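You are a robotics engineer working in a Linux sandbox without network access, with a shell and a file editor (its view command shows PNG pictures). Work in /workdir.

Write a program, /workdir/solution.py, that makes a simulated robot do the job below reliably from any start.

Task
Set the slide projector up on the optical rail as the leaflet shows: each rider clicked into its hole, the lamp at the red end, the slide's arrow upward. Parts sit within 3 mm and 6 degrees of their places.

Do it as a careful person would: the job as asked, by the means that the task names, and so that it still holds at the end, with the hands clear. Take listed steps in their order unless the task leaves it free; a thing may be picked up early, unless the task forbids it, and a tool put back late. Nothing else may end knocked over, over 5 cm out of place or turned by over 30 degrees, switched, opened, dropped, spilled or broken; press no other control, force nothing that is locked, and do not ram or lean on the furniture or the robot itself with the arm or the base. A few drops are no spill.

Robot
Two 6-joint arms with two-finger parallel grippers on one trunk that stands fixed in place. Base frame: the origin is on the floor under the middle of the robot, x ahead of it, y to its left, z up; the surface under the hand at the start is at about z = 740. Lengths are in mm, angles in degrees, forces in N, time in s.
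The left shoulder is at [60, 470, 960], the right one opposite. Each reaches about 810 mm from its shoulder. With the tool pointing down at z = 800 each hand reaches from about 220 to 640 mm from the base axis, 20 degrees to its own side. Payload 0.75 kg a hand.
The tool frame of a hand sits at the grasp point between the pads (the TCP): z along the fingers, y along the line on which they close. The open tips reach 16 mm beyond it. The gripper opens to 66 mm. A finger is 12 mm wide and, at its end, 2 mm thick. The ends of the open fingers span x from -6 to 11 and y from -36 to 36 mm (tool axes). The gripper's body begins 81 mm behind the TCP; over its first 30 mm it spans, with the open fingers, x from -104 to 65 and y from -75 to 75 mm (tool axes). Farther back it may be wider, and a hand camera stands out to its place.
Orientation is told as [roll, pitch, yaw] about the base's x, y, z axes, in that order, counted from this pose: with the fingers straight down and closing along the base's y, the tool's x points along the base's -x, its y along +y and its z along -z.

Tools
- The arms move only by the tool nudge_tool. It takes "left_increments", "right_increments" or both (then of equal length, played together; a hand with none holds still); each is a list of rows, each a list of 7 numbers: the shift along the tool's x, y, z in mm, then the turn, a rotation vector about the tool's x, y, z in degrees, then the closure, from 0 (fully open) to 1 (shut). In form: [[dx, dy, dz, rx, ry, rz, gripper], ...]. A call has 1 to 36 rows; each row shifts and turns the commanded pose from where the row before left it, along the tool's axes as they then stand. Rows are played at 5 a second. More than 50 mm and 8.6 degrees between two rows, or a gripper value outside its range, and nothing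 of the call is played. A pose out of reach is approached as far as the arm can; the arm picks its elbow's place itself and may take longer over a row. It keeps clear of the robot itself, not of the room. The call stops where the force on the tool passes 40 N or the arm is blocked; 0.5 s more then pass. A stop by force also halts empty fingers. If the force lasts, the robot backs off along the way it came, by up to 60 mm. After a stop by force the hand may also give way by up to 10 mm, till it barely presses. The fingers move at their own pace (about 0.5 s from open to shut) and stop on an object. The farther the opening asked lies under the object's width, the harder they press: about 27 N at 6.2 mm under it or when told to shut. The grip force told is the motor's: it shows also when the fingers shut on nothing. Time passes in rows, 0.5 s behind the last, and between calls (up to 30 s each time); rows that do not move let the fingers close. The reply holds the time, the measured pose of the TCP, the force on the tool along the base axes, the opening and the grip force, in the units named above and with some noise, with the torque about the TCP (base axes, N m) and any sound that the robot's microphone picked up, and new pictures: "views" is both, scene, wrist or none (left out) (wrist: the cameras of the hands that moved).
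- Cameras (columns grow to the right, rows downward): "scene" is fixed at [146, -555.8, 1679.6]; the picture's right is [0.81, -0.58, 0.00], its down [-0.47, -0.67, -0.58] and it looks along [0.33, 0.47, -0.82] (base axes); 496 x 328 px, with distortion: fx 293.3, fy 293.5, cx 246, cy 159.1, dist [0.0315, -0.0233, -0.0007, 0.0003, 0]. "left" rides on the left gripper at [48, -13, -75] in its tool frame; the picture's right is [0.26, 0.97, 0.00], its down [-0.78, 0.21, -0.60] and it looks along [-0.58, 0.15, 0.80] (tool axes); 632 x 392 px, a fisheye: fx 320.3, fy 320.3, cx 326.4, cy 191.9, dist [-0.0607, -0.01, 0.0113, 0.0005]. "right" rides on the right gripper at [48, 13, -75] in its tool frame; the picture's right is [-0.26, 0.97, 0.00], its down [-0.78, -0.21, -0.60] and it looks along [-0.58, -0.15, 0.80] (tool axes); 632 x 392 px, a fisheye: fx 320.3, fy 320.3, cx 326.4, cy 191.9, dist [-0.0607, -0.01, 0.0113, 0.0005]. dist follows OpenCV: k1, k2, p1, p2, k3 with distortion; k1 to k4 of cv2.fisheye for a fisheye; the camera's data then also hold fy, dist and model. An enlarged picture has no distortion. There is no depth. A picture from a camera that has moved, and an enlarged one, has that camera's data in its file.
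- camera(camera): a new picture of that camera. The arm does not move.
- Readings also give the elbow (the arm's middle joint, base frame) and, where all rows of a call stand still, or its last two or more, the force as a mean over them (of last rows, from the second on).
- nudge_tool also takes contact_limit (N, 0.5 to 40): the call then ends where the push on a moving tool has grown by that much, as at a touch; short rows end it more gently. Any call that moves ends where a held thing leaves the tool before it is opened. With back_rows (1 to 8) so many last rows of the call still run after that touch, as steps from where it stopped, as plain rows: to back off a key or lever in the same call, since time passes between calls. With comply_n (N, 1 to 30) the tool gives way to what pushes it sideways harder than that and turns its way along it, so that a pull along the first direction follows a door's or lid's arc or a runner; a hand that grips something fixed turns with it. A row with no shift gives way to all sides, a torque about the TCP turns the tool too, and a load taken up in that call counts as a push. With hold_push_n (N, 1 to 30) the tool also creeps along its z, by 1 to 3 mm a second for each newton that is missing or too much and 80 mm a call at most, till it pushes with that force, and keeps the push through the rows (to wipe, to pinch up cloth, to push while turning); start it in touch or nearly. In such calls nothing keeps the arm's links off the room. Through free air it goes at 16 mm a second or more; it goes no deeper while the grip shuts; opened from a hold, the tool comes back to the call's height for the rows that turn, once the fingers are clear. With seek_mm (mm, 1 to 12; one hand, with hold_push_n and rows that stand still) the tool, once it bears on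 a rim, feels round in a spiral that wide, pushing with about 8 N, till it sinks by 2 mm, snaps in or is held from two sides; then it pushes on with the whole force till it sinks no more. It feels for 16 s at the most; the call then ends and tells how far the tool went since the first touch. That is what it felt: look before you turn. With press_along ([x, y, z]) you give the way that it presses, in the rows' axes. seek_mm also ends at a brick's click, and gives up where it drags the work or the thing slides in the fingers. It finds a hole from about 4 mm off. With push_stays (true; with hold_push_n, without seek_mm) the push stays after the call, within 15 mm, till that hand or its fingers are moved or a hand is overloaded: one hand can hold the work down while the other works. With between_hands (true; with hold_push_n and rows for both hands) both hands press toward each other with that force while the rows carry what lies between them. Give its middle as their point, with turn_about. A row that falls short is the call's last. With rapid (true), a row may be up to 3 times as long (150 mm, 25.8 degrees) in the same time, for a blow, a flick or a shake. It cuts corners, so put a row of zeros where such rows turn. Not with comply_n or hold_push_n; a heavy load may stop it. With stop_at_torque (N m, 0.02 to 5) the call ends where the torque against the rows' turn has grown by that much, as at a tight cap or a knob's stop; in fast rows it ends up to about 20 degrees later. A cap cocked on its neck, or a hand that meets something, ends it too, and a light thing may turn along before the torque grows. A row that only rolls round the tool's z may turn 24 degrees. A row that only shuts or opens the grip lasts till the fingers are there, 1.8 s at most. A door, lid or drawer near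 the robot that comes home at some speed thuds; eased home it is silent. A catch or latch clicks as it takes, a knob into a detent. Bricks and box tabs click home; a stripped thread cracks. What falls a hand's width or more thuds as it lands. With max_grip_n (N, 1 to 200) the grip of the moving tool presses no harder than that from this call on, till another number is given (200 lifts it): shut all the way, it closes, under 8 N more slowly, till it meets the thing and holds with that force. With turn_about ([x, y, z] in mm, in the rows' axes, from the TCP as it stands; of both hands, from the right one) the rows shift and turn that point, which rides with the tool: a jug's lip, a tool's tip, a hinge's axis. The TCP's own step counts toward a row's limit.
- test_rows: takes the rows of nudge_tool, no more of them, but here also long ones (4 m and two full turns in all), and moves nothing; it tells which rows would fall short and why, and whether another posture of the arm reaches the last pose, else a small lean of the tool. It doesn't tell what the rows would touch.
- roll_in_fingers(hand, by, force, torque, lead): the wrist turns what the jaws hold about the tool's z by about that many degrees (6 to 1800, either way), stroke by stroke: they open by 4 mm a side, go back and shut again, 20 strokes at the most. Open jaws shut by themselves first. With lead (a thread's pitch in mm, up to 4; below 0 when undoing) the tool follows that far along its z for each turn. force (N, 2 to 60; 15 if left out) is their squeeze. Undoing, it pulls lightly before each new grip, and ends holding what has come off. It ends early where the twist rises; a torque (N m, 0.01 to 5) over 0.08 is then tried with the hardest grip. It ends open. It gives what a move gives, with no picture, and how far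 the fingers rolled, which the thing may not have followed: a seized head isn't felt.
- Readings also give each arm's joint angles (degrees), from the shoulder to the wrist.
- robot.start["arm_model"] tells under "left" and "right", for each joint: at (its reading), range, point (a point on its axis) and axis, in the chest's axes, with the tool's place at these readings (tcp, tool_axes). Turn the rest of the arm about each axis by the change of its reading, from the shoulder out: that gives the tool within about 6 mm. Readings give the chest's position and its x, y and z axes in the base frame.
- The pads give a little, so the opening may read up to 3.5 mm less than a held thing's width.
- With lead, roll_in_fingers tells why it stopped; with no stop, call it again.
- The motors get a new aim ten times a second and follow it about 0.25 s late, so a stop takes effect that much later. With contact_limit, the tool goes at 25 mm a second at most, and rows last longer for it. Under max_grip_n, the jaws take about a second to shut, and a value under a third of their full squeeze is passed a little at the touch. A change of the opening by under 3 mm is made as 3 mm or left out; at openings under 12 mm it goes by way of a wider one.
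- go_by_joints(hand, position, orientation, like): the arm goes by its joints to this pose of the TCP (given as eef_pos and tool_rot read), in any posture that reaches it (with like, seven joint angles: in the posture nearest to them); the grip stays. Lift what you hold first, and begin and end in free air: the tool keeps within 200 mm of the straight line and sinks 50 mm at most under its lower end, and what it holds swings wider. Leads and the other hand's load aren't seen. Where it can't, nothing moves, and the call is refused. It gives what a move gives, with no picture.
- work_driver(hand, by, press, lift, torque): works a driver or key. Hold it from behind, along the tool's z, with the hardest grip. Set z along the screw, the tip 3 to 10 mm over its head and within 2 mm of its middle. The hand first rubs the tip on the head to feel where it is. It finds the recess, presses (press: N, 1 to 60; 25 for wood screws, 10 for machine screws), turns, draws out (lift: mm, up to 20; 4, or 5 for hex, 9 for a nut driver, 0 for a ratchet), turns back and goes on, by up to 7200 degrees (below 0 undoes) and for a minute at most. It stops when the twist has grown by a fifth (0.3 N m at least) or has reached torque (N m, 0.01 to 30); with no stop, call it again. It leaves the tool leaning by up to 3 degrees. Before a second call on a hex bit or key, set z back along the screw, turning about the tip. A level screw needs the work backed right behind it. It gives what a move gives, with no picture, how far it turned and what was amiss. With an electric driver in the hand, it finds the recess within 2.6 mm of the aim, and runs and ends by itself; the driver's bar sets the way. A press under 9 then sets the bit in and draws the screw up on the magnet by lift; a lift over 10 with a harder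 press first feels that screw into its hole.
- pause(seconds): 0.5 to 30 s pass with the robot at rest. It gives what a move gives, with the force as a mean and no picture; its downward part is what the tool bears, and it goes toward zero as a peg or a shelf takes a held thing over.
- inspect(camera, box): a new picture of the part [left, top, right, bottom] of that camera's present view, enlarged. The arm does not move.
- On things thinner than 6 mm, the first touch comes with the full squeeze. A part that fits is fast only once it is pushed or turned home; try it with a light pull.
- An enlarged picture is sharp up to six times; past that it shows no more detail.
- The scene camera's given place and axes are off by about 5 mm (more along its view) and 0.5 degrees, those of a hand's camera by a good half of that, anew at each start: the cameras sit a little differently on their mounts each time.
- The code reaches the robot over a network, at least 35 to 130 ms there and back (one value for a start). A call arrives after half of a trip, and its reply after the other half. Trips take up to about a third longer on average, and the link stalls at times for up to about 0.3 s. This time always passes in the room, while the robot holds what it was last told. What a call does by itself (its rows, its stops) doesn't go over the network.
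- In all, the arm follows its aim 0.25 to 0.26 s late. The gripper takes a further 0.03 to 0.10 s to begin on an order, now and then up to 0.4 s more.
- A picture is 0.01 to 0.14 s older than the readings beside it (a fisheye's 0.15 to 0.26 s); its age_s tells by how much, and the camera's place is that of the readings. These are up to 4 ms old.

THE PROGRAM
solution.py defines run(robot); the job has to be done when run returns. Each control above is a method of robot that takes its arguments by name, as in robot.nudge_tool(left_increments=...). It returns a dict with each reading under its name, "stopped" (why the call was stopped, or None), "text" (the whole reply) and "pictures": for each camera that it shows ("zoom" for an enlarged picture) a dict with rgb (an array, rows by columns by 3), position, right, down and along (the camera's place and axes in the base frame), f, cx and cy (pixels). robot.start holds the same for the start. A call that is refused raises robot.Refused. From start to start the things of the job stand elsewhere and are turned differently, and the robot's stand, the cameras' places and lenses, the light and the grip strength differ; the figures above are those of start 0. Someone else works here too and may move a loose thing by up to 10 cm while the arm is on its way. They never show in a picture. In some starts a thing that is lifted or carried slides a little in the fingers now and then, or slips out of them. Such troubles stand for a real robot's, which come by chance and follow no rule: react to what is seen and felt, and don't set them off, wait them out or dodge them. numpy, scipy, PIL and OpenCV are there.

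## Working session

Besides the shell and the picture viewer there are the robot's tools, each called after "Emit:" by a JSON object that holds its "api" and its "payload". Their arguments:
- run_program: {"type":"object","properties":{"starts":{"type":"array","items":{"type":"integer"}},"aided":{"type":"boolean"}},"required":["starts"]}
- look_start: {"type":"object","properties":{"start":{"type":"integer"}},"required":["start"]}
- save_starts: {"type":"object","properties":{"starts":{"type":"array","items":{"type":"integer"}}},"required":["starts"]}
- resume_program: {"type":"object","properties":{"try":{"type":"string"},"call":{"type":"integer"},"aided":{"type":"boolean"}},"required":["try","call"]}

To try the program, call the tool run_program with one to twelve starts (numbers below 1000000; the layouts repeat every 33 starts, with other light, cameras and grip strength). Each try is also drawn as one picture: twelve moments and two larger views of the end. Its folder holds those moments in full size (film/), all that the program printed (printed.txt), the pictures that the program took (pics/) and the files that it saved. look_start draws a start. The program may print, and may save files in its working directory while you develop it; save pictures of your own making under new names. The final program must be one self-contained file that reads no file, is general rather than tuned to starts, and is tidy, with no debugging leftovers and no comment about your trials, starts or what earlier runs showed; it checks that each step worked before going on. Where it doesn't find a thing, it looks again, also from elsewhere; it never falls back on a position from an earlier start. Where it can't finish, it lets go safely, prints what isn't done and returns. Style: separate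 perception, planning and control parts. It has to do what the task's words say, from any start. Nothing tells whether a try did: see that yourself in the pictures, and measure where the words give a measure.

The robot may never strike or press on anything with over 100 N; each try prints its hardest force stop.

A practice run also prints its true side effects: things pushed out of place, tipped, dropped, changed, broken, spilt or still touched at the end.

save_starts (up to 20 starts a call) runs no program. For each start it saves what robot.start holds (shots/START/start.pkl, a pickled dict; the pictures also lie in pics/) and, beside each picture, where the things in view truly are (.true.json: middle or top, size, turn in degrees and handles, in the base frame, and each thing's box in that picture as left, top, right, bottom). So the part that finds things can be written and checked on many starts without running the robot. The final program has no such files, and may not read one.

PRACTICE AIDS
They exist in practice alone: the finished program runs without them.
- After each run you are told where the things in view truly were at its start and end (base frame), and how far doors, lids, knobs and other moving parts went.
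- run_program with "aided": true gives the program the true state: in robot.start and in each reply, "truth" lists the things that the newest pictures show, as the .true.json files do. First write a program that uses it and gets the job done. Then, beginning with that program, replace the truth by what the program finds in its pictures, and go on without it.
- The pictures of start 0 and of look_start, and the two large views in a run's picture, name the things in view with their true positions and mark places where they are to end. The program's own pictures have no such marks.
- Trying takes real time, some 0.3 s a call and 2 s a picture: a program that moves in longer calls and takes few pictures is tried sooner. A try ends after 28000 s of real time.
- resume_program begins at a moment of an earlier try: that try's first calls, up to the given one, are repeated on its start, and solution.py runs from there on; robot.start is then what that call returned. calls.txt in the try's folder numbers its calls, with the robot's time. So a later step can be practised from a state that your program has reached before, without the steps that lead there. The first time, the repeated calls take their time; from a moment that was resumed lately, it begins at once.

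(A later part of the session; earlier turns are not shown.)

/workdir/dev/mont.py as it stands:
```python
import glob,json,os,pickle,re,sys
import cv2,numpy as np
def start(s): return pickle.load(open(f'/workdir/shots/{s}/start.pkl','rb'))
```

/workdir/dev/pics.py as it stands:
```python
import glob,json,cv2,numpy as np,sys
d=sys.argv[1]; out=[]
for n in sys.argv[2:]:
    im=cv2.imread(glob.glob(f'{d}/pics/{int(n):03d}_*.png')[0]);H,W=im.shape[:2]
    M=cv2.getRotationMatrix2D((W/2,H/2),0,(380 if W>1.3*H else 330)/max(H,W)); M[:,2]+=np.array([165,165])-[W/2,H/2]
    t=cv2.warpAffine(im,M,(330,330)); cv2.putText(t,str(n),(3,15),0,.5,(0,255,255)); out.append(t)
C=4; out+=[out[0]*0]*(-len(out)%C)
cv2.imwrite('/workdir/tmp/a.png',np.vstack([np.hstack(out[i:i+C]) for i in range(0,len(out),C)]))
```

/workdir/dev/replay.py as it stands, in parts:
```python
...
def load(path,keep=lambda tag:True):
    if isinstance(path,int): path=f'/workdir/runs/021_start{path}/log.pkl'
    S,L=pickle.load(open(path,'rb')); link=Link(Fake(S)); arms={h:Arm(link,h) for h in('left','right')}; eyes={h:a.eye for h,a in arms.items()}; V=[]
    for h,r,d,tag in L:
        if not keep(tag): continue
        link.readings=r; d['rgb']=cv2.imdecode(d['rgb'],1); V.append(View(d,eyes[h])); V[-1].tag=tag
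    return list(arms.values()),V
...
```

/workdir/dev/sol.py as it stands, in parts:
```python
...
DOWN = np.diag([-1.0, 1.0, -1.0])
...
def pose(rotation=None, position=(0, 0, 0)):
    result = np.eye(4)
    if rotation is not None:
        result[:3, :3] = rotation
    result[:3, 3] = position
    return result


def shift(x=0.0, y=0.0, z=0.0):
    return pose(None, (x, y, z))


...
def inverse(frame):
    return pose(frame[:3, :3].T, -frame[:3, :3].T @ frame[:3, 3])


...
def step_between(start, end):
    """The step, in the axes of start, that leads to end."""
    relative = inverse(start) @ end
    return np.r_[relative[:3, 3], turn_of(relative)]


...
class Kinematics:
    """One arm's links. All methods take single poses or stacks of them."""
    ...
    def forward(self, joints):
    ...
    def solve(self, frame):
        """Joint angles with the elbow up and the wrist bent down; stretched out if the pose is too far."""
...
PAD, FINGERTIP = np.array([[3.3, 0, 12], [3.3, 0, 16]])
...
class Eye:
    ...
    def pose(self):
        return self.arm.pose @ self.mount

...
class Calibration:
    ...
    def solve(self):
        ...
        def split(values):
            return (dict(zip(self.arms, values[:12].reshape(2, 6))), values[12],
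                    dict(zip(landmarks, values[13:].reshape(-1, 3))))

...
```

View /workdir/tmp/a.png

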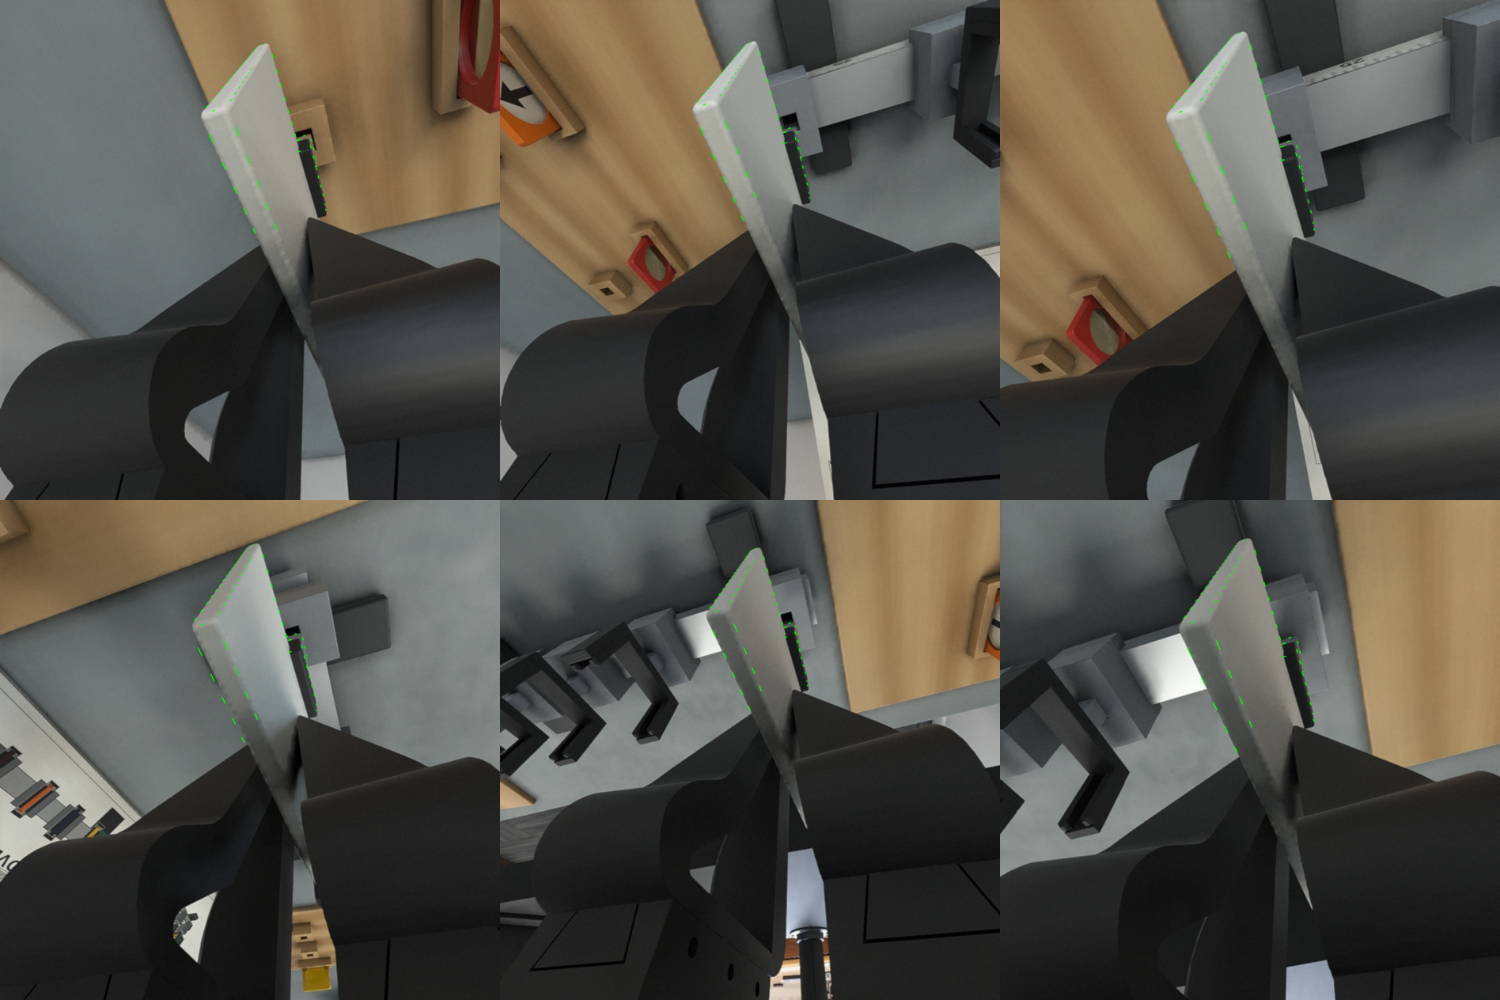

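```bash
cd /workdir/dev; cat hooks.py | sed -n 1,75p; cat > t63.py <<'E'
import re,glob,numpy as np,sys,collections
np.set_printoptions(precision=2,suppress=True,linewidth=200)
vec=lambda s:np.array([float(v) for v in s.split()])
S=collections.defaultdict(list)
for f in sorted(glob.glob('../runs/0[34]*/dbg.txt')):
    G=collections.defaultdict(list); pinch={}
    for l in open(f):
        m=re.search(r'plan .*? (left|right) pinch (\d+)',l)
        if m: p=m[2]
        m=re.search(r'match #(\d+) (.*?) sup (\S+) n (\d+) col (\S+) \[(.*)\]',l)
        if m: G[m[1],m[2]].append((float(m[3]),int(m[4]),float(m[5]),vec(m[6]))); pinch[m[1]]=p if 'p' in dir() else '?'
    for (n,k),E in G.items():
        if len(E) not in (3,9,15) or int(n)<100: continue
        b=np.array([s*c/(c+5)*min(1,.4+2.5*col) for s,c,col,_ in E]); stay=[i for i in (1,2) if abs(6*i-np.linalg.norm(E[i][3][:3]))>3 or abs(E[i][3][2])<6*i-3 and k=='screen']
        if not stay: S[k,pinch[n]].append(-1); continue
        i=max(stay,key=lambda i:b[i]); S[k,pinch[n]].append(b[i]-b[0])
        if b[i]-b[0]>0.015: print(f.split('/')[2],n,k,'p',pinch[n],len(E),b[:3],[e[1] for e in E[:3]],E[0][3],E[i][3])
for k,v in sorted(S.items()): print(k,len(v),np.percentile(v,[50,90,99,100]))
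E
python3 t63.py
```

```text
# ---- dev hooks ----
import pickle as _pk, time as _tm, traceback as _tb
np.set_printoptions(precision=1, suppress=True, linewidth=200)
_S = {'n': 0, 'calls': 0, 't0': _tm.time(), 'link': None, 'log': [], 'depth': 0}
def _p(*a): print('[%4d %4.0fs r%4.0f]' % (_S['calls'], _S['link'].readings['time_s'] if _S['link'] else 0, _tm.time() - _S['t0']), *a, flush=True, file=_S['f'])
def _wrap(cls, name, before=None, after=None):
    g = globals(); f = getattr(cls, name) if cls else g[name]
    def w(*a, **k):
        if before: before(*a, **k)
        r = f(*a, **k)
        if after: after(r, *a, **k)
        return r
    setattr(cls, name, w) if cls else g.__setitem__(name, w)
def _call(r, link, tool, **k):
    _S['calls'] += 1; _S['link'] = link
    if r.get('truth'): _S['truth'] = r['truth']
    for l in r['text'].split('\n'):
        if l.startswith('heard'): _p('   ', l[:100])
    if r.get('stopped'): _p('    STOP', str(r['stopped'])[:90], *[(h, r[h + '_joint angles'], r[h + '_eef_pos'], r[h + '_ft_force']) for h in ('left', 'right') if h + '_increments' in k])
    if _tm.time() - _S['t0'] > 4000 or link.readings['time_s'] > 2000 or _S.get('troubles', 0) > 14: raise SystemExit('WATCHDOG')
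_wrap(Link, 'call', after=_call)
def _view(r, v, data, eye):
    v.number = _S['calls']; v.items = []
    _S['log'].append(('view', v.number, eye.arm.name, {a: b for a, b in eye.arm.link.readings.items() if a.startswith(('left', 'right'))}, {a: b for a, b in data.items() if a != 'rgb'}, eye.arm.offsets.copy(), eye.grey))
_wrap(View, '__init__', after=_view)
def _name(shape): return next((k.name for k in (RAIL, RIDER, LAMP, HOLDER, SCREEN, FILTER, CONDENSER, SLIDE, OBJECTIVE) if k.shape is shape), 'assembly')
def _draw(v, shape, frame, others=()):
    B = inverse(v.camera); _, px, n, sp = visible_edges(v, shape, B @ frame, [(s, B @ f) for s, f in others])
    _S['log'].append(('draw', v.number, px.astype(np.float32), (n[:, ::-1] * [-1, 1] * np.maximum(sp[:, None] * .2, .5)).astype(np.float32)))
def _match(f, v, shape, frame, spread, others=()):
    k = next((k for k in (RAIL, RIDER, LAMP, HOLDER, SCREEN, FILTER, CONDENSER, SLIDE, OBJECTIVE) if k.shape is shape), None)
    _p('    match #%d %s sup %.2f n %d' % (v.number, _name(shape), f.support, f.count), 'col %.2f' % colour_share(v, k, f.frame, others) if k else '', step_between(frame, f.frame)); _draw(v, shape, f.frame, others)
    _S['log'].append(('match', v.number, k.name if k else (shape.low, shape.high, shape.edges.astype(np.float32)), frame, spread, [(s.low, s.high, g) for s, g in others], f.frame, f.support))
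_wrap(View, 'match', after=_match)
def _rec(r, v, kind, place, *a):
    _p('  recognise #%d %s %.2f' % (v.number, kind.name, r[0]), apply(r[1], kind.shape.middle), 'tilt %.0f' % angle_between(r[1][:3, 2], EZ)); _draw(v, kind.shape, r[1])
_wrap(None, 'recognise', after=_rec)
def _hold(h, F): T = F @ h.grasp; return '%s pinch %d slant %.0f q %s' % (h.arm.name, (h.part.kind.pinches + [h.pinch]).index(h.pinch), -np.sign(T[2, 0]) * angle_between(T[:3, 2], -EZ), np.rint(h.arm.links.solve(T)).astype(int))
def _plan(l, scene, part, arms, goals, held=None):
    if l.stop is None: return _p('plan', part.kind.name, 'no goals')
    _p('plan', part.kind.name, part.middle, 'held' if held else '', '%.1f' % l.cost, _hold(l.hold, part.frame), '->', l.stop.seat.name if l.stop.seat else l.stop.frame[:3, 3], '' if l.stop in goals else 'HALT', _hold(l.hold, l.stop.frame))
_wrap(None, 'plan_carry', after=_plan)
_wrap(RailPlanner, 'next_move', after=lambda m, p: _p('railplan', p.start, 'berth', p.berth(), *([] if m is None else ['to', m[1][-1][:2, 3], round(heading(m[1][-1][:3, 0])), _hold(m[0], m[1][0]), _hold(m[0], m[1][-1]), [b.middle for b in m[2]]])))
_wrap(Handler, 'grip', after=lambda r, h, hold: _p('  gripped %.1f' % hold.arm.opening, 'pad', apply(hold.grasp, PAD)))
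def _miss(h, goal): a = h.mover.hold.arm; return apply(a.pose, h.tip) - goal, 'F', np.array(a.reading('ft_force'))
_wrap(Fitter, 'offer', after=lambda r, h, goal, entry, slope: _p('  offer', 'IN' if h.height_over(goal) < entry - 2.5 else 'MISS', *_miss(h, goal), 'spot', r - goal))
_wrap(None, 'next_probe', after=lambda r, m: m and _p('  probe', r, np.array(m).tolist()))
_wrap(Fitter, 'press', before=lambda f, h: _p('press', h.part.seat.name, 'gap %.1f' % h.part.gap, _hold(h, h.part.frame)))
_wrap(Scout, 'check_column', after=lambda r, s, a, ps: _p('  audit', *[(p.kind.name, 'LOST' * p.lost, 'LEANS' * bool(p.leans)) for p in ps]))
_wrap(None, 'find_column', after=lambda r, v, s, seat: _p('  column', seat.station + 1, 'lean', np.degrees(r[0].frame[:3, 2] @ s.rail.frame[:3, :2]), 'sup %.2f' % r[0].support))
_wrap(Fitter, 'push_home', after=lambda r, h, goal: _p('  home', r, *_miss(h, goal)))
_wrap(Fitter, 'confirm', after=lambda r, h, arm, part: _p('SEATED', part.seat.name, 'gap %.1f' % part.gap, 'clicked' * part.clicked, 'lean', np.degrees(part.up @ h.scene.rail.frame[:3, :2])))
_wrap(Arm, 'inch', after=lambda r, a, pt, tg, *x, **k: _p('      inch z%.1f' % tg[2], apply(a.pose, pt) - tg, 'F', np.array(a.reading('ft_force'))))
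def _tr(r, a, frames, pace=45, rest=0):
    _S['log'].append(('travel', _S['calls'], a.name, a.aim.copy(), a.joints, a.joints_for(frames[-1]), a.joints_for(frames[-2]) if len(frames) > 1 else _S['q0'], a.closure))
    _p('      travel', a.pose[:3, 3] - frames[-1][:3, 3], '%.1f' % length(step_between(a.pose, frames[-1])[3:]))
_wrap(Arm, 'travel', before=lambda a, *x, **k: _S.__setitem__('q0', a.joints), after=_tr)
_wrap(Arm, 'set_fingers', after=lambda r, a, o: _p('      fingers %.0f -> %.1f' % (o, a.opening)))
def _ti(self, *a):
    Exception.__init__(self, *a); _S['troubles'] = _S.get('troubles', 0) + 1; _p('TROUBLE', *a)
Trouble.__init__ = _ti
_wrap(Scene, 'put', after=lambda r, s, part, frame, *a: _p('PUT', part.kind.name, apply(frame, part.kind.shape.middle), 'tilt %.0f' % angle_between(frame[:3, 2], EZ), *([part.seat.name, step_between(part.frame, frame), 'gap %.1f' % part.gap] if part.seat else [])))
_wrap(Arm, 'lean', after=lambda r, a, fs, pt, *x, **k: _p('      lean %.0f' % fs, *[w[:2] * fs for w in x if w[0]], apply(a.pose, pt), 'F', np.array(a.reading('ft_force'))))
def _surveyed(r, s):
    _p('surveyed', [a.offsets for a in s.arms], '%.1f' % s.calibration.table, 'lost', [p.kind.name for p in s.scene.parts if p.lost])
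    _pk.dump((vars(s.scene.ground), s.scene.rail.frame, [None if p.lost else p.frame for p in s.scene.parts], [(a.offsets, a.eye.grey) for a in s.arms]), open('scene.pkl', 'wb'))
_wrap(Scout, 'survey', after=_surveyed)
_persist = Builder.persist
def _per(self, step, *a):
    def st(*a):
        try: return step(*a)
        except (ValueError, LookupError, cv2.error): _p('ERROR', _tb.format_exc()); _S['troubles'] = _S.get('troubles', 0) + 2; raise
    return _persist(self, st, *a)
030_start238 415 holder p 2 3 [0.84 0.86 0.81] [64, 65, 68] [ 0.  -0.8 -3.4 -0.8  0.1  0.1] [-0.1  1.1  1.9  0.7  0.2 -0. ]
030_start238 485 screen p 0 3 [0.66 0.69 0.52] [68, 55, 68] [ 0.2  0.1 -0.3 -0.4  0.1  0. ] [-1.7 -1.3  0.3 -1.9  2.4  0.8]
030_start240 332 lamp p 1 3 [0.75 0.78 0.58] [92, 91, 78] [-0.6 -0.6  0.3 -0.2  0.5 -0.3] [-0.6 -0.8 -1.5 -0.9  0.3 -0.1]
030_start246 666 red lens p 12 3 [0.68 0.8  0.6 ] [39, 42, 31] [-0.1 -0.5 -0.1 -0.3  0.3 -0.3] [ 0.4  0.4  1.5 -1.3  0.7 -0.4]
030_start247 467 screen p 0 3 [0.69 0.71 0.65] [53, 40, 46] [ 0.4 -1.1  0.4 -0.6 -0.  -0.8] [ 2.1  0.7  0.2  0.9 -2.1  0.3]
030_start247 469 screen p 0 3 [0.71 0.75 0.66] [62, 49, 53] [-0.2  0.5  0.5  0.2 -0.1  0.3] [ 1.5  2.2  0.5  1.7 -2.2  1.2]
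030_start248 273 rider p 1 15 [0.47 0.59 0.59] [67, 69, 69] [-0.9 -3.8 -6.6 -3.8  0.9  0.4] [-1.2  1.1  1.1  0.2  0.5  0. ]
030_start248 402 holder p 3 3 [0.59 0.79 0.79] [132, 126, 126] [ 4.9  3.6 -5.5  3.  -3.5 -1.5] [-0.1 -0.5 -0.3 -0.6  0.2  0.2]
034_start252 634 screen p 0 3 [0.72 0.8  0.69] [49, 49, 52] [ 0.6  2.2 -0.1  2.3 -1.   0.2] [ 0.4  0.3 -0.1  0.4 -0.2 -0.2]
034_start253 310 lamp p 1 3 [0.71 0.74 0.75] [92, 85, 86] [-0.6 -1.1  0.1 -0.5  0.4 -0.3] [-0.5 -1.3  4.6  0.6  0.3  0. ]
034_start261 131 rider p 1 3 [0.76 0.83 0.82] [68, 59, 61] [-2.2  2.7 -8.8  5.5  3.7 -0.1] [-2.2  2.6  3.1  5.5  3.6 -0.1]
034_start261 578 yellow filter p 0 15 [0.52 0.54 0.53] [52, 51, 50] [-0.8 -0.3  0.2 -0.3  1.1  0.4] [ 0.6  0.2 -0.8  0.4 -0.9 -0.4]
035_start251 497 screen p 0 3 [0.67 0.69 0.65] [52, 62, 51] [ 0.8  0.1 -0.1  1.  -1.5 -0.3] [ 0.4 -0.  -0.7  0.4 -0.3 -0. ]
035_start251 499 screen p 0 3 [0.69 0.75 0.77] [42, 24, 52] [-0.2 -0.2  0.1  0.1  0.1 -0.5] [-0.1 -1.6  0.3 -1.3  1.2 -0.1]
035_start251 591 blue lens p 1 3 [0.69 0.72 0.72] [72, 72, 72] [-0.2 -0.2 -8.  -0.5 -0.1 -0.2] [-0.3 -0.2 -2.3 -0.5 -0.3 -0.3]
035_start263 537 screen p 0 3 [0.65 0.67 0.58] [65, 52, 45] [-0.6 -0.3 -0.  -0.2 -0.  -0.4] [-2.1 -1.7  0.2 -1.5  1.9  0.4]
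035_start266 739 screen p 0 3 [0.63 0.66 0.65] [55, 44, 52] [-0.3  0.6  0.4  0.3  0.1 -0.5] [-2.1 -1.3  0.2 -1.2  2.1  0.4]
035_start266 791 screen p 0 3 [0.65 0.68 0.59] [38, 49, 53] [-0.6 -0.1  0.2 -0.1  0.7  0.7] [-0.9  0.1  0.3  0.4 -0.   0.5]
035_start267 632 blue lens p 1 3 [0.66 0.66 0.68] [71, 71, 71] [ 0.3 -0.5 -5.6 -0.8 -0.3  0.1] [ 0.1 -0.3  5.7 -0.8 -0.6 -0. ]
036_start273 459 screen p 0 3 [0.59 0.72 0.66] [28, 38, 44] [-0.2  1.  -0.   0.1  0.6 -0.7] [-0.3 -0.9 -0.  -0.8  0.1 -0.1]
036_start274 587 slide p 1 3 [0.68 0.79 0.72] [11, 22, 22] [ 0.   0.   0.   0.   0.  -0.1] [ 1.4 -0.1  8.  -0.1 -1.2 -0.1]
036_start274 589 slide p 1 15 [0.46 0.62 0.59] [10, 22, 34] [ 0.2 -0.   0.  -0.   0.1  0.4] [-0.1 -1.7  0.7 -1.5  1.8  0.2]
036_start274 591 slide p 1 15 [0.61 0.61 0.63] [22, 22, 36] [ 0.  -0.2  1.4 -0.3 -0.3 -0.2] [-0.7  0.6  0.5  0.4  2.6 -0.1]
036_start274 606 slide p 1 15 [0.61 0.66 0.65] [21, 22, 35] [ 0.  -0.2  0.4 -0.2 -0.1  0. ] [-1.1  1.2  0.6  0.8  2.8  0.2]
036_start275 546 screen p 0 3 [0.68 0.78 0.71] [34, 41, 50] [ 0.4 -1.7 -0.3 -0.3 -1.  -0.1] [ 0.4  0.6 -0.1  0.5 -0.3  0. ]
039_start290 489 screen p 0 3 [0.62 0.61 0.67] [51, 46, 46] [ 0.5 -0.2  0.4 -0.  -0.2 -0.6] [ 2.4  1.5  0.1  0.9 -1.6  0.4]
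039_start290 533 yellow filter p 2 15 [0.57 0.6  0.63] [47, 46, 50] [-0.5  0.  -5.7 -0.  -0.3  0. ] [ 2.6 -1.1  4.8 -1.5 -2.5 -1.1]
039_start290 558 blue lens p 1 3 [0.75 0.75 0.77] [70, 70, 70] [ 0.1  0.7 -4.8  1.4 -0.5  0.8] [ 0.8 -0.1  6.1  0.3  0.2 -0.1]
041_start299 275 rider p 1 3 [0.38 0.76 0.77] [66, 68, 68] [-0.9 -4.1  0.9 -3.7  1.8  0.4] [-0.5 -0.7 -4.   0.3  0.4 -0.1]
041_start299 517 screen p 0 3 [0.67 0.69 0.65] [63, 38, 47] [ 0.2 -0.8  0.1 -0.4 -0.1  0.2] [-1.1 -7.8  0.8 -2.9  2.   1.2]
041_start299 595 yellow filter p 0 15 [0.5  0.53 0.51] [45, 46, 45] [ 0.  -0.3  0.2 -0.5  0.3 -0.1] [ 0.2  0.2 -0.9  0.4 -0.1 -0.6]
047_start302 507 screen p 0 3 [0.68 0.69 0.59] [65, 53, 59] [ 1.2  1.4  0.2  1.  -0.9 -0. ] [-0.6  0.2  0.3 -0.1  1.3  0.5]
('blue lens', '1') 193 [-0.17 -0.09  0.02  0.03]
('holder', '0') 202 [-0.24 -0.15 -0.09  0.  ]
('holder', '2') 200 [-1.   -0.22 -0.01  0.02]
('holder', '3') 208 [-1.   -0.18 -0.01  0.2 ]
('lamp', '0') 52 [-0.2  -0.14 -0.05 -0.  ]
('lamp', '1') 123 [-0.12 -0.04  0.02  0.04]
('lamp', '10') 4 [-0.39 -0.34 -0.34 -0.34]
('lamp', '11') 12 [-0.39 -0.33 -0.31 -0.31]
('lamp', '2') 49 [-0.22 -0.07 -0.02 -0.01]
('lamp', '4') 50 [-0.42 -0.14  0.    0.  ]
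('lamp', '8') 1 [-0.23 -0.23 -0.23 -0.23]
('red lens', '1') 186 [-0.24 -0.09 -0.01  0.  ]
('red lens', '12') 8 [-0.1   0.01  0.1   0.11]
('rider', '0') 294 [-0.38 -0.27 -0.16  0.  ]
('rider', '1') 519 [-0.31 -0.22 -0.    0.39]
('rider', '12') 1 [-0.38 -0.38 -0.38 -0.38]
('rider', '3') 2 [-0.32 -0.27 -0.26 -0.26]
('rider', '6') 3 [-0.47 -0.4  -0.38 -0.38]
('screen', '0') 205 [-0.05  0.    0.08  0.13]
('slide', '1') 193 [-0.2  -0.05  0.03  0.13]
('yellow filter', '0') 114 [-0.16 -0.08  0.02  0.04]
('yellow filter', '1') 4 [-0.15 -0.09 -0.08 -0.07]
('yellow filter', '12') 8 [-0.08 -0.05 -0.05 -0.04]
('yellow filter', '2') 89 [-0.16 -0.07  0.01  0.06]
```

```bash
cd /workdir/dev && grep -n "PLAUSIBLE" ../src/35_find.py | head -2; grep -n "class Hold" -A22 ../src/*.py | cut -d- -f3- ; cat > t64.py <<'E'
"""all find_load contests from logs -> contests.pkl"""
from rp import *
import collections
vec=lambda s:np.array([float(v) for v in s.split()])
out=[]
for f in sorted(glob.glob('../runs/0[34]*/dbg.txt')):
    d=f[:-8]
    if not os.path.exists(d+'/log.pkl'): continue
    try: S,log=pickle.load(open(d+'/log.pkl','rb'))
    except Exception: continue
    kin={h:Kinematics(S['arm_model'][h],np.array(S['chest position'])) for h in('left','right')}
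    G=collections.defaultdict(list); homes=[]; grips=[]
    for l in open(f):
        m=re.search(r'match #(\d+) (.*?) sup (\S+) n (\d+) col (\S+) \[(.*)\]',l)
        if m: G[int(m[1]),m[2]].append((float(m[3]),int(m[4]),float(m[5])))
        m=re.search(r'^\[ *(\d+).*home (True|False) \[(.*?)\]',l)
        if m: homes.append((int(m[1]),m[2],vec(m[3])[2]))
        m=re.search(r'^\[ *(\d+).*gripped',l)
        if m: grips.append(int(m[1]))
    M=collections.defaultdict(list); V={e[1]:e for e in log if e[0]=='view'}
    for e in log:
        if e[0]=='match' and isinstance(e[2],str): M[e[1],e[2]].append(e)
    for (n,k),E in G.items():
        if len(E) not in (3,9,15) or n<100: continue
        _,_,h,r,_,o,_=V[n]
        if r[h+'_grip_width']>64: continue
        P=pose(Rotation.from_euler('xyz',r[h+'_tool_rot'],degrees=True).as_matrix()@DOWN,r[h+'_eef_pos']); pads=kin[h].forward(kin[h].solve(P)+o)@shift(*PAD)
        exp=M[n,k][0][3]; g=max([x for x in grips if x<=n],default=0); g2=min([x for x in grips if x>n],default=1e9)
        out.append(dict(run=d.split('/')[2],n=n,kind=k,grip=g,homes=[x for x in homes if g<x[0]<g2],E=np.array(E),b=np.array([s*c/(c+5)*min(1,.4+2.5*col) for s,c,col in E]),steps=np.array([step_between(pads,e[6]@inverse(exp)@pads) for e in M[n,k]])))
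pickle.dump(out,open('contests.pkl','wb')); print(len(out))
E
python3 t64.py; cat > t65.py <<'E'
import pickle,numpy as np,itertools
np.set_printoptions(precision=1,suppress=True,linewidth=220)
C=pickle.load(open('contests.pkl','rb')); L=lambda v:np.linalg.norm(v,axis=-1)
def old(c):
    slid,sw=L(c['steps'][:,:3]),L(c['steps'][:,3:]); d=np.where((slid>3)|(sw>10),np.minimum(.03+.003*sw,.13),.13); d[0]=0; return np.argmax(c['b']-d)
def new(c):
    s=c['steps']; slid,sw,ck=L(s[:,:3]),L(s[:,3:]),L(s[:,[3,5]]); d=np.where((slid>3)|(sw>10),np.minimum(.03+.003*sw,.13),.13); d[0]=0; return np.argmax(c['b']-d-np.minimum(.04*ck,.1))
for (run,g),G in itertools.groupby(C,key=lambda c:(c['run'],c['grip'])):
    G=list(G)
    if any(old(c) or new(c) for c in G) or G[0]['kind']=='screen' and G[0]['homes'] and abs(G[0]['homes'][-1][2])>2.5:
        print(run,G[0]['kind'],[(h[0],h[1][0],float(h[2])) for h in G[0]['homes']])
        for c in G:
            if old(c) or new(c):
                for i in sorted({0,old(c),new(c)}): print('    ',c['n'],i,'O'*int(i==old(c))+'N'*int(i==new(c)) or '-','%.2f'%c['b'][i],int(c['E'][i,1]),c['E'][i,2],c['steps'][i])
E
python3 t65.py
```

```text
1:FAINT, PLAUSIBLE, LIKELY, CERTAIN = 0.36, 0.48, 0.62, 0.74
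../src/50_plan.py:93:class Hold:
    """A way to hold or press a part: the arm, the pinch, and the poses of the tool and the leading foot on the part."""

    def __init__(self, part, arm, pinch, grasp):
        self.part, self.arm, self.pinch, self.grasp, self.width = part, arm, pinch, grasp, pinch.width
        self.foot = spin()

    @property
    def cost(self):
        """The pinch's own cost, and a growing one for the times that holds like this one failed."""
        failures = sum(np.mean([other.pinch is self.pinch, other.grasp[:3, 2] @ self.grasp[:3, 2] > 0.9])
                       for other in self.part.failed_holds if other.arm is self.arm)
        return self.pinch.cost + failures ** 1.6


class Stop:
    """A pose at which a part can be let go, on the table or twisted so in a seat, and the price of halting there."""

    def __init__(self, frame, price, seat=None, twist=None):
        self.frame, self.price, self.seat, self.twist = frame, price, seat, twist


def holds_of(part, arms):
2720
030_start246 red lens [(682, 'T', -0.4)]
     666 0 - 0.68 39 0.87 [ 0.3 -0.2  0.  -0.2  0.3  0.4]
     666 1 ON 0.80 42 0.84 [-0.2 -0.9  4.8 -0.6  1.3  0.6]
030_start247 screen [(486, 'F', 14.5), (505, 'F', 15.1), (525, 'F', 15.8), (544, 'F', 16.5), (561, 'T', 0.1)]
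     469 0 N 0.71 62 0.82 [-0.4  0.3 -0.4  0.  -0.2 -0.3]
     469 1 O 0.75 49 0.77 [ 0.7  1.3  5.6  2.  -1.7 -1.4]
030_start248 rider [(290, 'T', 0.3)]
     273 0 - 0.47 67 0.65 [ 2.9  0.6  6.5 -1.   3.8 -0.4]
     273 4 O 0.63 69 0.67 [ 0.2  1.1 10.8 -1.2 -1.3 -0.2]
     273 5 N 0.62 69 0.67 [ 0.4  1.1 10.7 -0.9 -1.  -0.2]
030_start248 lamp [(382, 'T', 1.0)]
     365 0 O 0.64 91 0.45 [-0.5 -0.2 -0.5 -2.3  0.7 -1.2]
     365 1 N 0.76 103 0.52 [-0.8 -0.1  0.6 -0.8 -0.3 -0.8]
030_start248 holder [(417, 'T', -0.8)]
     402 0 - 0.59 132 0.82 [ 2.2 -0.2  4.1  3.2  3.5  1.1]
     402 1 ON 0.79 126 0.86 [ 2.  -0.2 12.1 -0.5 -0.3  0. ]
030_start249 screen [(500, 'T', 3.8)]
     483 0 N 0.60 65 0.89 [ 0.3 -0.3  0.1  0.   0.   0.3]
     483 6 O 0.67 60 0.89 [ 0.8  1.2 -4.4  1.8 -1.1  0.1]
034_start252 screen [(648, 'T', 0.8)]
     634 0 - 0.72 49 0.9 [ 0.8  0.7 -0.1  0.9 -2.3 -0.5]
     634 1 ON 0.80 49 0.92 [ 1.8 -0.2  5.9  0.2 -0.4  0.1]
034_start253 lamp [(324, 'T', -0.5)]
     310 0 - 0.71 92 0.38 [ 0.1 -0.4 -0.1  0.1  0.4  0.6]
     310 2 ON 0.75 86 0.33 [-5.1 -2.1  5.4 -0.4  0.3 -0.5]
034_start255 rider [(222, 'T', -1.0)]
     206 0 N 0.65 66 0.41 [ 1.   0.2 -1.2 -0.5  1.   0.8]
     206 1 O 0.78 67 0.36 [-0.4 -0.  -0.4  0.8 -2.7  0.7]
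034_start256 screen [(480, 'T', -0.2)]
     465 0 O 0.66 54 0.92 [-0.4 -1.6 -0.5 -1.8  1.6  1.1]
     465 1 N 0.65 41 0.89 [ 0.7 -0.6  6.   0.2  0.3  0. ]
034_start261 rider []
     131 0 - 0.76 68 0.67 [ 1.3 -0.5  8.9  3.7  5.5 -0.4]
     131 1 ON 0.83 59 0.67 [ 1.3 -0.5  9.   3.7  5.5 -0.4]
035_start251 screen [(515, 'T', 0.7)]
     497 0 O 0.67 52 0.92 [ 1.2  1.2 -0.   1.5 -1.   0.1]
     497 1 N 0.69 62 0.93 [ 1.2 -0.   6.6  0.3 -0.4  0. ]
     499 0 - 0.69 42 0.9 [ 0.4  0.  -0.1 -0.1 -0.2  0.5]
     499 2 ON 0.77 52 0.94 [ 1.  -1.6 11.7 -1.2  1.3  0.2]
035_start261 lamp []
     390 0 - 0.41 178 0.47 [0.1 0.2 5.4 0.7 2.5 0.7]
     390 1 N 0.76 182 0.52 [ 0.6  0.   7.  -0.1 -4.  -0.2]
     390 2 O 0.76 182 0.52 [ 0.6  0.   7.  -0.1 -4.  -0.2]
035_start266 screen [(796, 'T', 0.1)]
     791 0 O 0.65 38 0.74 [-0.   0.5 -0.2  0.7 -0.  -0.8]
     791 1 N 0.68 49 0.78 [ 0.1 -0.9  5.6 -0.   0.4 -0.4]
036_start268 screen [(465, 'T', -2.6)]
036_start271 screen [(514, 'T', 0.5)]
     488 0 O 0.74 62 0.87 [-0.8 -1.9 -0.4 -2.3  1.8  1.1]
     488 1 N 0.69 47 0.88 [ 0.6 -0.9  5.9 -0.2  1.1 -0. ]
     501 0 O 0.78 71 0.86 [-1.1 -2.1 -0.6 -2.6  2.6  1.3]
     501 1 N 0.77 62 0.82 [-0.1 -1.1  5.5 -0.5  0.9  0.1]
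036_start273 screen [(474, 'T', -0.1)]
     459 0 - 0.59 28 0.93 [ 0.9  0.6 -0.1  0.7  0.1  0.6]
     459 1 ON 0.72 38 0.96 [ 0.7 -0.1  6.   0.1 -0.8  0.1]
036_start274 slide [(637, 'T', -1.2)]
     587 0 - 0.68 11 0.33 [ 0.  0.  0. -0. -0.  0.]
     587 2 ON 0.72 22 0.24 [-1.5  0.   3.7 -0.1  1.2  0. ]
     589 0 - 0.46 10 0.13 [ 0.2 -0.   0.1  0.1 -0.1 -0.3]
     589 1 ON 0.62 22 0.2 [-1.1  0.   2.9  0.2  0.5 -0.3]
036_start275 screen [(563, 'T', 1.5)]
     546 0 - 0.68 34 0.89 [1.3 1.  0.2 1.  0.3 0. ]
     546 1 ON 0.78 41 0.85 [ 0.7 -0.   6.   0.3 -0.5 -0. ]
036_start276 lamp [(446, 'T', 0.1)]
     424 0 O 0.67 87 0.47 [-0.3  0.3 -1.1 -2.2  0.6 -0.8]
     424 1 N 0.75 100 0.53 [-0.5 -0.   0.   0.1 -0.5 -0.1]
036_start276 screen [(584, 'T', 3.7)]
039_start290 screen [(503, 'T', -2.3)]
     489 0 N 0.62 51 0.87 [ 0.1 -0.3 -0.4  0.2  0.   0.5]
     489 2 O 0.67 46 0.83 [ 1.2 -0.2 11.9  1.5 -0.9 -0.6]
039_start290 yellow filter [(539, 'T', 0.5)]
     533 0 N 0.57 47 0.9 [ 2.1  0.1  5.4  0.  -0.3 -0. ]
     533 2 O 0.63 50 0.92 [ 1.  -0.   7.1  1.7 -2.4  0.7]
039_start290 blue lens [(570, 'T', 0.7)]
     558 0 O 0.75 70 0.68 [ 2.1 -0.3  4.4 -1.6 -0.5 -0.2]
     558 2 N 0.77 70 0.68 [ 1.4 -0.3  5.9 -0.3  0.2  0.2]
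041_start299 rider [(290, 'T', -2.7)]
     275 0 - 0.38 66 0.49 [ 2.3  0.1 -1.1 -1.8  3.7 -0.2]
     275 2 ON 0.77 68 0.63 [ 5.6  0.4 15.  -0.4 -0.3  0.2]
041_start299 lamp [(389, 'T', -0.2)]
     369 0 - 0.58 94 0.47 [ 0.2  1.8 -1.1 -1.8  0.8 -0.5]
     369 1 ON 0.73 108 0.55 [ 0.   1.6 -0.1  0.6 -0.1  0.4]
041_start299 screen [(531, 'T', 3.6)]
     513 0 - 0.61 67 0.86 [-0.1 -0.  -0.4 -0.   0.2  0.5]
     513 6 ON 0.70 61 0.84 [ 0.1  0.7 -4.4  0.7 -0.2  0.6]
041_start299 yellow filter [(600, 'T', 1.8)]
     595 0 - 0.50 45 0.82 [ 0.2 -0.1 -0.3 -0.5 -0.3  0.3]
     595 1 O 0.53 46 0.83 [2.1 0.1 6.6 0.6 0.1 0.4]
     595 2 N 0.51 45 0.82 [ 2.   0.1  7.  -0.   0.4  0.1]
```

```bash
cd /workdir && cat src/10_shape.py | sed -n 1,140p; sed -n '/^def visible_edges/,$p' src/20_picture.py; sed -n 40,66p src/35_find.py
```

```text
# =============================================================================
# Shapes: the kit's parts as boxes, with sample points on their edges
# =============================================================================

class Shape:
    """A rigid body made of boxes (x0, x1, y0, y1, z0, z1, bevel, colour).

    Edge samples are rows of: point, tangent, the normals of the two faces that
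    meet there, the bevel and the length of edge that the sample stands for.
    """

    def __init__(self, boxes, marks=(), spacing=4.0):
        self.low = np.array([box[0:6:2] for box in boxes], float).reshape(-1, 3)
        self.high = np.array([box[1:6:2] for box in boxes], float).reshape(-1, 3)
        self.colours = [box[7] for box in boxes]
        rows = [row for index, box in enumerate(boxes) for row in self._box_edges(index, box[6], spacing)]
        self.edges = np.array(rows + [row for mark in marks for row in mark], float)

    @classmethod
    def joined(cls, pieces):
        """One shape out of several (shape, pose) that stand square to each other."""
        whole = cls([])
        corners = np.vstack([apply(frame, shape.corners) for shape, frame in pieces])
        whole.low, whole.high = corners.min(1), corners.max(1)
        whole.edges = np.vstack([np.hstack([apply(frame, shape.edges[:, :3]),
                                            shape.edges[:, 3:12] @ np.kron(np.eye(3), frame[:3, :3].T),
                                            shape.edges[:, 12:]]) for shape, frame in pieces])
        return whole

    def _colour_at(self, point):
        inside = np.flatnonzero(((point > self.low) & (point < self.high)).all(1))
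        return self.colours[inside[0]] if len(inside) else None

    def _box_edges(self, index, bevel, spacing):
        middle, half = (self.low[index] + self.high[index]) / 2, (self.high[index] - self.low[index]) / 2
        for axis, sign1, sign2 in itertools.product(range(3), (-1, 1), (-1, 1)):
            along, normal1, normal2 = np.roll(np.eye(3), -axis, 0) * [[1], [sign1], [sign2]]
            span = 2 * (half[axis] - bevel) - 1.5
            if span < 1:
                continue
            count = max(1, round(span / spacing))
            for offset in (np.arange(count) + 0.5) * span / count - span / 2:
                point = middle + half * (normal1 + normal2) + offset * along
                beside = [self._colour_at(point + 0.1 * way)
                          for way in (normal1 - normal2, normal2 - normal1, normal1 + normal2)]
                if not any(beside):
                    yield [*point, *along, *normal1, *normal2, bevel, span / count]
                elif self.colours[index] not in beside and not (beside[0] and beside[1]):
                    free = normal2 if beside[0] else normal1
                    yield [*point, *along, *free, *free, 0, span / count]

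    @cached_property
    def corners(self):
        picks = np.array(list(itertools.product((0, 1), repeat=3)))
        return self.low[:, None] + picks * (self.high - self.low)[:, None]

    @cached_property
    def middle(self):
        return (self.low.min(0) + self.high.max(0)) / 2

    @cached_property
    def radius(self):
        return length(self.corners - self.middle).max()

    @cached_property
    def skin(self):
        """Points just outside the faces, and the colour under each."""
        points, colours = [], []
        for low, high, colour in zip(self.low, self.high, self.colours):
            lines = [np.linspace(a, b, 2 * max(1, round((b - a) / 8)) + 1)[1::2] for a, b in zip(low, high)]
            for axis in range(3):
                face = list(itertools.product(*lines[:axis], (low[axis] - 0.1, high[axis] + 0.1), *lines[axis + 1:]))
                points += face
                colours += [colour] * len(face)
        outside = self.distance(np.array(points)) > 0
        return np.array(points)[outside], np.array(colours)[outside]

    def hides(self, eye, points):
        """Which points lie behind a box, seen from the eye (all in the shape's frame)."""
        rays = (points - eye)[:, None] + 1e-9
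        near, far = (self.low - eye) / rays, (self.high - eye) / rays
        enter, leave = np.minimum(near, far).max(2), np.maximum(near, far).min(2)
        return ((enter < leave) & (enter < 1) & (leave > 0)).any(1)

    def distance(self, points):
        """Distance of points from the shape; negative inside."""
        beyond = np.maximum(self.low - points[:, None], points[:, None] - self.high)
        return (length(np.maximum(beyond, 0)) + np.minimum(beyond.max(2), 0)).min(1)

    def outline(self, eye):
        """Points, tangents and lengths of the edge samples that show from the eye."""
        point, along, normal1, normal2 = (self.edges[:, i:i + 3] for i in (0, 3, 6, 9))
        bevel = self.edges[:, 12:13]
        sight = unit(eye - point)
        facing = np.sort([dot(sight, normal1), dot(sight, normal2)], axis=0)
        shows = (facing[1] > 0.03) & ((facing[0] < 0.03) | (facing[0] > 0.1))
        shows[shows] = ~self.hides(eye, (point + 0.15 * (normal1 + normal2) + 0.5 * sight)[shows])
        rim = unit(np.cross(along, sight))
        rim *= np.sign(dot(rim, normal1 + normal2))[:, None]
        outward = np.where(facing[0, :, None] < 0.03, rim, unit(normal1 + normal2))
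        point = point + bevel * (outward - normal1 - normal2)
        return point[shows], along[shows], self.edges[shows, 13]


def ring(centre, normal, radius, count=12):
    """Edge samples on a circle that is drawn on a face."""
    normal = np.asarray(normal, float)
    spokes = [turn(normal * 360 * i / count) @ np.roll(normal, 1) for i in range(count)]
    return [[*(centre + radius * spoke), *np.cross(normal, spoke), *normal, *normal, 0, 3 * radius / count]
            for spoke in spokes]


def line(start, end, normal, count):
    """Edge samples on a straight line that is drawn on a face."""
    run = np.subtract(end, start)
    return [[*(start + run * (i + 0.5) / count), *unit(run), *normal, *normal, 0, 0.8 * length(run) / count]
            for i in range(count)]
def visible_edges(picture, shape, frame, others=()):
    """Points (shape's frame), pixels, normals and pixel lengths of the edge samples in view."""
    points, tangents, spans = shape.outline(inverse(frame)[:3, 3])
    seen = apply(frame, points)
    pixels = picture.project(seen)
    run = picture.project(seen + 0.1 * tangents @ frame[:3, :3].T) - pixels
    keep = picture.sees(pixels) & (length(run) * length(seen) > 0.02 * picture.focal)
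    for other, other_frame in others:
        back = inverse(other_frame)
        keep[keep] = ~other.hides(back[:3, 3], apply(back, 0.985 * seen[keep]))
    return points[keep], pixels[keep], unit(run[keep])[:, ::-1] * [1, -1], (10 * length(run) * spans)[keep]


def search_shape(picture, shape, frames, reach, others=(), keep=3):
    """Slides each pose over the picture by up to reach degrees.

    Gives the best matches: score, pose tried, and the slide as a rotation about the camera.
    """
    span = int(np.radians(reach) * picture.focal / 2) + 1
    maps = np.pad(picture.edge_maps, ((0, 0), (span, span), (span, span)))
    windows = np.lib.stride_tricks.sliding_window_view(maps, (2 * span + 1,) * 2, (1, 2))
    found = []
    for frame in frames:
        points, pixels, normals, _ = visible_edges(picture, shape, frame, others)
        if len(points) < 10:
            continue
        spots = np.rint(pixels / 2).astype(int)
        directions = np.rint(np.arctan2(normals[:, 1], normals[:, 0]) / np.pi * picture.DIRECTIONS).astype(int)
        scores = windows[directions % picture.DIRECTIONS, spots[:, 1], spots[:, 0]].sum(0) / (len(points) + 10)
        for _ in range(min(keep, 1 + 4 // len(frames))):
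            row, column = np.unravel_index(scores.argmax(), scores.shape)
            found.append((float(scores[row, column]), frame, pixels.mean(0), 2.0 * (np.array([column, row]) - span)))
            scores[max(row - 2, 0):row + 3, max(column - 2, 0):column + 3] = 0
    found.sort(key=lambda entry: -entry[0])
    return [(score, frame, swing(*picture.rays([middle, middle + slide])))
            for score, frame, middle, slide in found[:keep]]


def fit_shape(pictures, shape, frame, spread, others=(), reach=3.0, expected=None):
    """Pulls a pose onto the pictures' edges, which lie up to reach mm away.

    spread tells how far the pose may lie from the expected one: six deviations
    or a covariance, for a step in the shape's axes.
    """
    expected = frame if expected is None else expected
    spread = np.asarray(spread, float)
    prior = np.linalg.inv(spread) if spread.ndim == 2 else np.diag(spread ** -2.0)
    result = Fit(frame)
    for width in (reach, reach / 2, reach / 4, 0.5, 0.0):
        tracks = []
        for picture in pictures:
            points, pixels, normals, spans = visible_edges(picture, shape, frame, others)
            if len(points) >= 4:
                scale = picture.focal / length(apply(frame, points)).mean()
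                blur = max(0.6 + picture.focal / 2500, 0.5 * width * scale)
                places, weights = picture.crossings(pixels, normals, spans, int(2.2 * blur) + 3)
                tracks.append((picture, points, normals, dot(pixels, normals)[:, None] + places, weights, blur))
        if not tracks:
            return result
        for _ in range(3):
            information, pull, support = np.zeros((6, 6)), np.zeros(6), []
            for picture, points, normals, places, weights, blur in tracks:
                probes = apply(frame, points[:, None] + 0.01 * np.vstack([np.zeros(3), np.eye(3)]))
                along = dot(picture.project(probes), normals[:, None])
                slope = (along[:, 1:] - along[:, :1]) / 0.01
                jacobian = np.hstack([slope, np.radians(np.cross(points, slope))])
                misses = places - along[:, :1]
                match = weights * np.exp(-0.5 * (misses / blur) ** 2)
                share = match / (match.sum(1, keepdims=True) + 0.2)
                information += (jacobian.T * share.sum(1)) @ jacobian / (2 * blur ** 2)
                pull += jacobian.T @ dot(share, misses) / (2 * blur ** 2)
                support.append(1.2 * share.sum(1))
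            frame = frame @ step_pose(np.linalg.solve(information + prior,
                                                      pull + prior @ step_between(frame, expected)))
        support = np.concatenate(support)
        result = Fit(frame, support.mean(), len(support), information)
    return result


def camera_pose(data):
    axes = np.array([data["right"], data["down"], data["along"]], float).T
    return pose(turn(turn_of(axes)), data["position"])


def find_camera_mount(picture, nominal, opening):
    """Where a hand camera truly sits in the tool frame, told by its view of the fingers."""
    fingers, tool = finger_outline(opening), inverse(nominal)
    tries = [shift(*unit(tool[:3, 3]) * depth) @ tool for depth in range(-9, 10, 3)]
    fits = [fit_shape([picture], fingers, pose(tool[:3, :3], slide @ frame[:3, 3]), [5, 5, 5, 0.3, 0.3, 0.3],
                      reach=2, expected=tool) for _, frame, slide in search_shape(picture, fingers, tries, 6)]
    best = max(fits, key=lambda fit: fit.support)
    return inverse(best.frame) if best.support > 0.7 else None


def cover_fingers(picture, mount, opening):
    for hull, side in itertools.product(FINGER_HULLS, (-1, 1)):
        picture.cover(apply(inverse(mount), np.vstack([finger_points(hull, side, opening + give)
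                                                       for give in (0, 1.5)])), 0.6)

def face_down(side):
    """A rotation that turns this side of a part downward."""
    return turn(180 * EX) if side[2] > 0.5 else swing(side, -EZ)


def fixtures(kind, frame):
    """The wooden socket or stand that a part is in, if it stands upright on a board."""
    upright = max((frame @ twin for twin in kind.twins), key=lambda twin: twin[2, 2])
    stands = kind.fixture and upright[2, 2] > 0.98 and upright[2, 3] < Calibration.TABLE + 20
    return [(kind.fixture, upright)] if stands else []


def colour_share(view, kind, frame, others=()):
    """How much of the part's surface in view has the colour that it should have."""
    points, names = kind.shape.skin
    points = apply(frame, points[names == kind.colour])
    colours, seen = view.colours_at(points)
    for shape, shape_frame in [(kind.shape, frame), *others]:
        back = inverse(shape_frame)
        seen &= ~shape.hides(apply(back, view.camera[:3, 3]), apply(back, points))
    return likeness(colours[seen], kind.colour).sum() / (seen.sum() + 1)


def belief(view, kind, fit, others=()):
    """How well edges and colour bear out a fit, from 0 to 1."""
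    return fit.support * fit.count / (fit.count + 5) * min(1, 0.4 + 2.5 * colour_share(view, kind, fit.frame, others))
```

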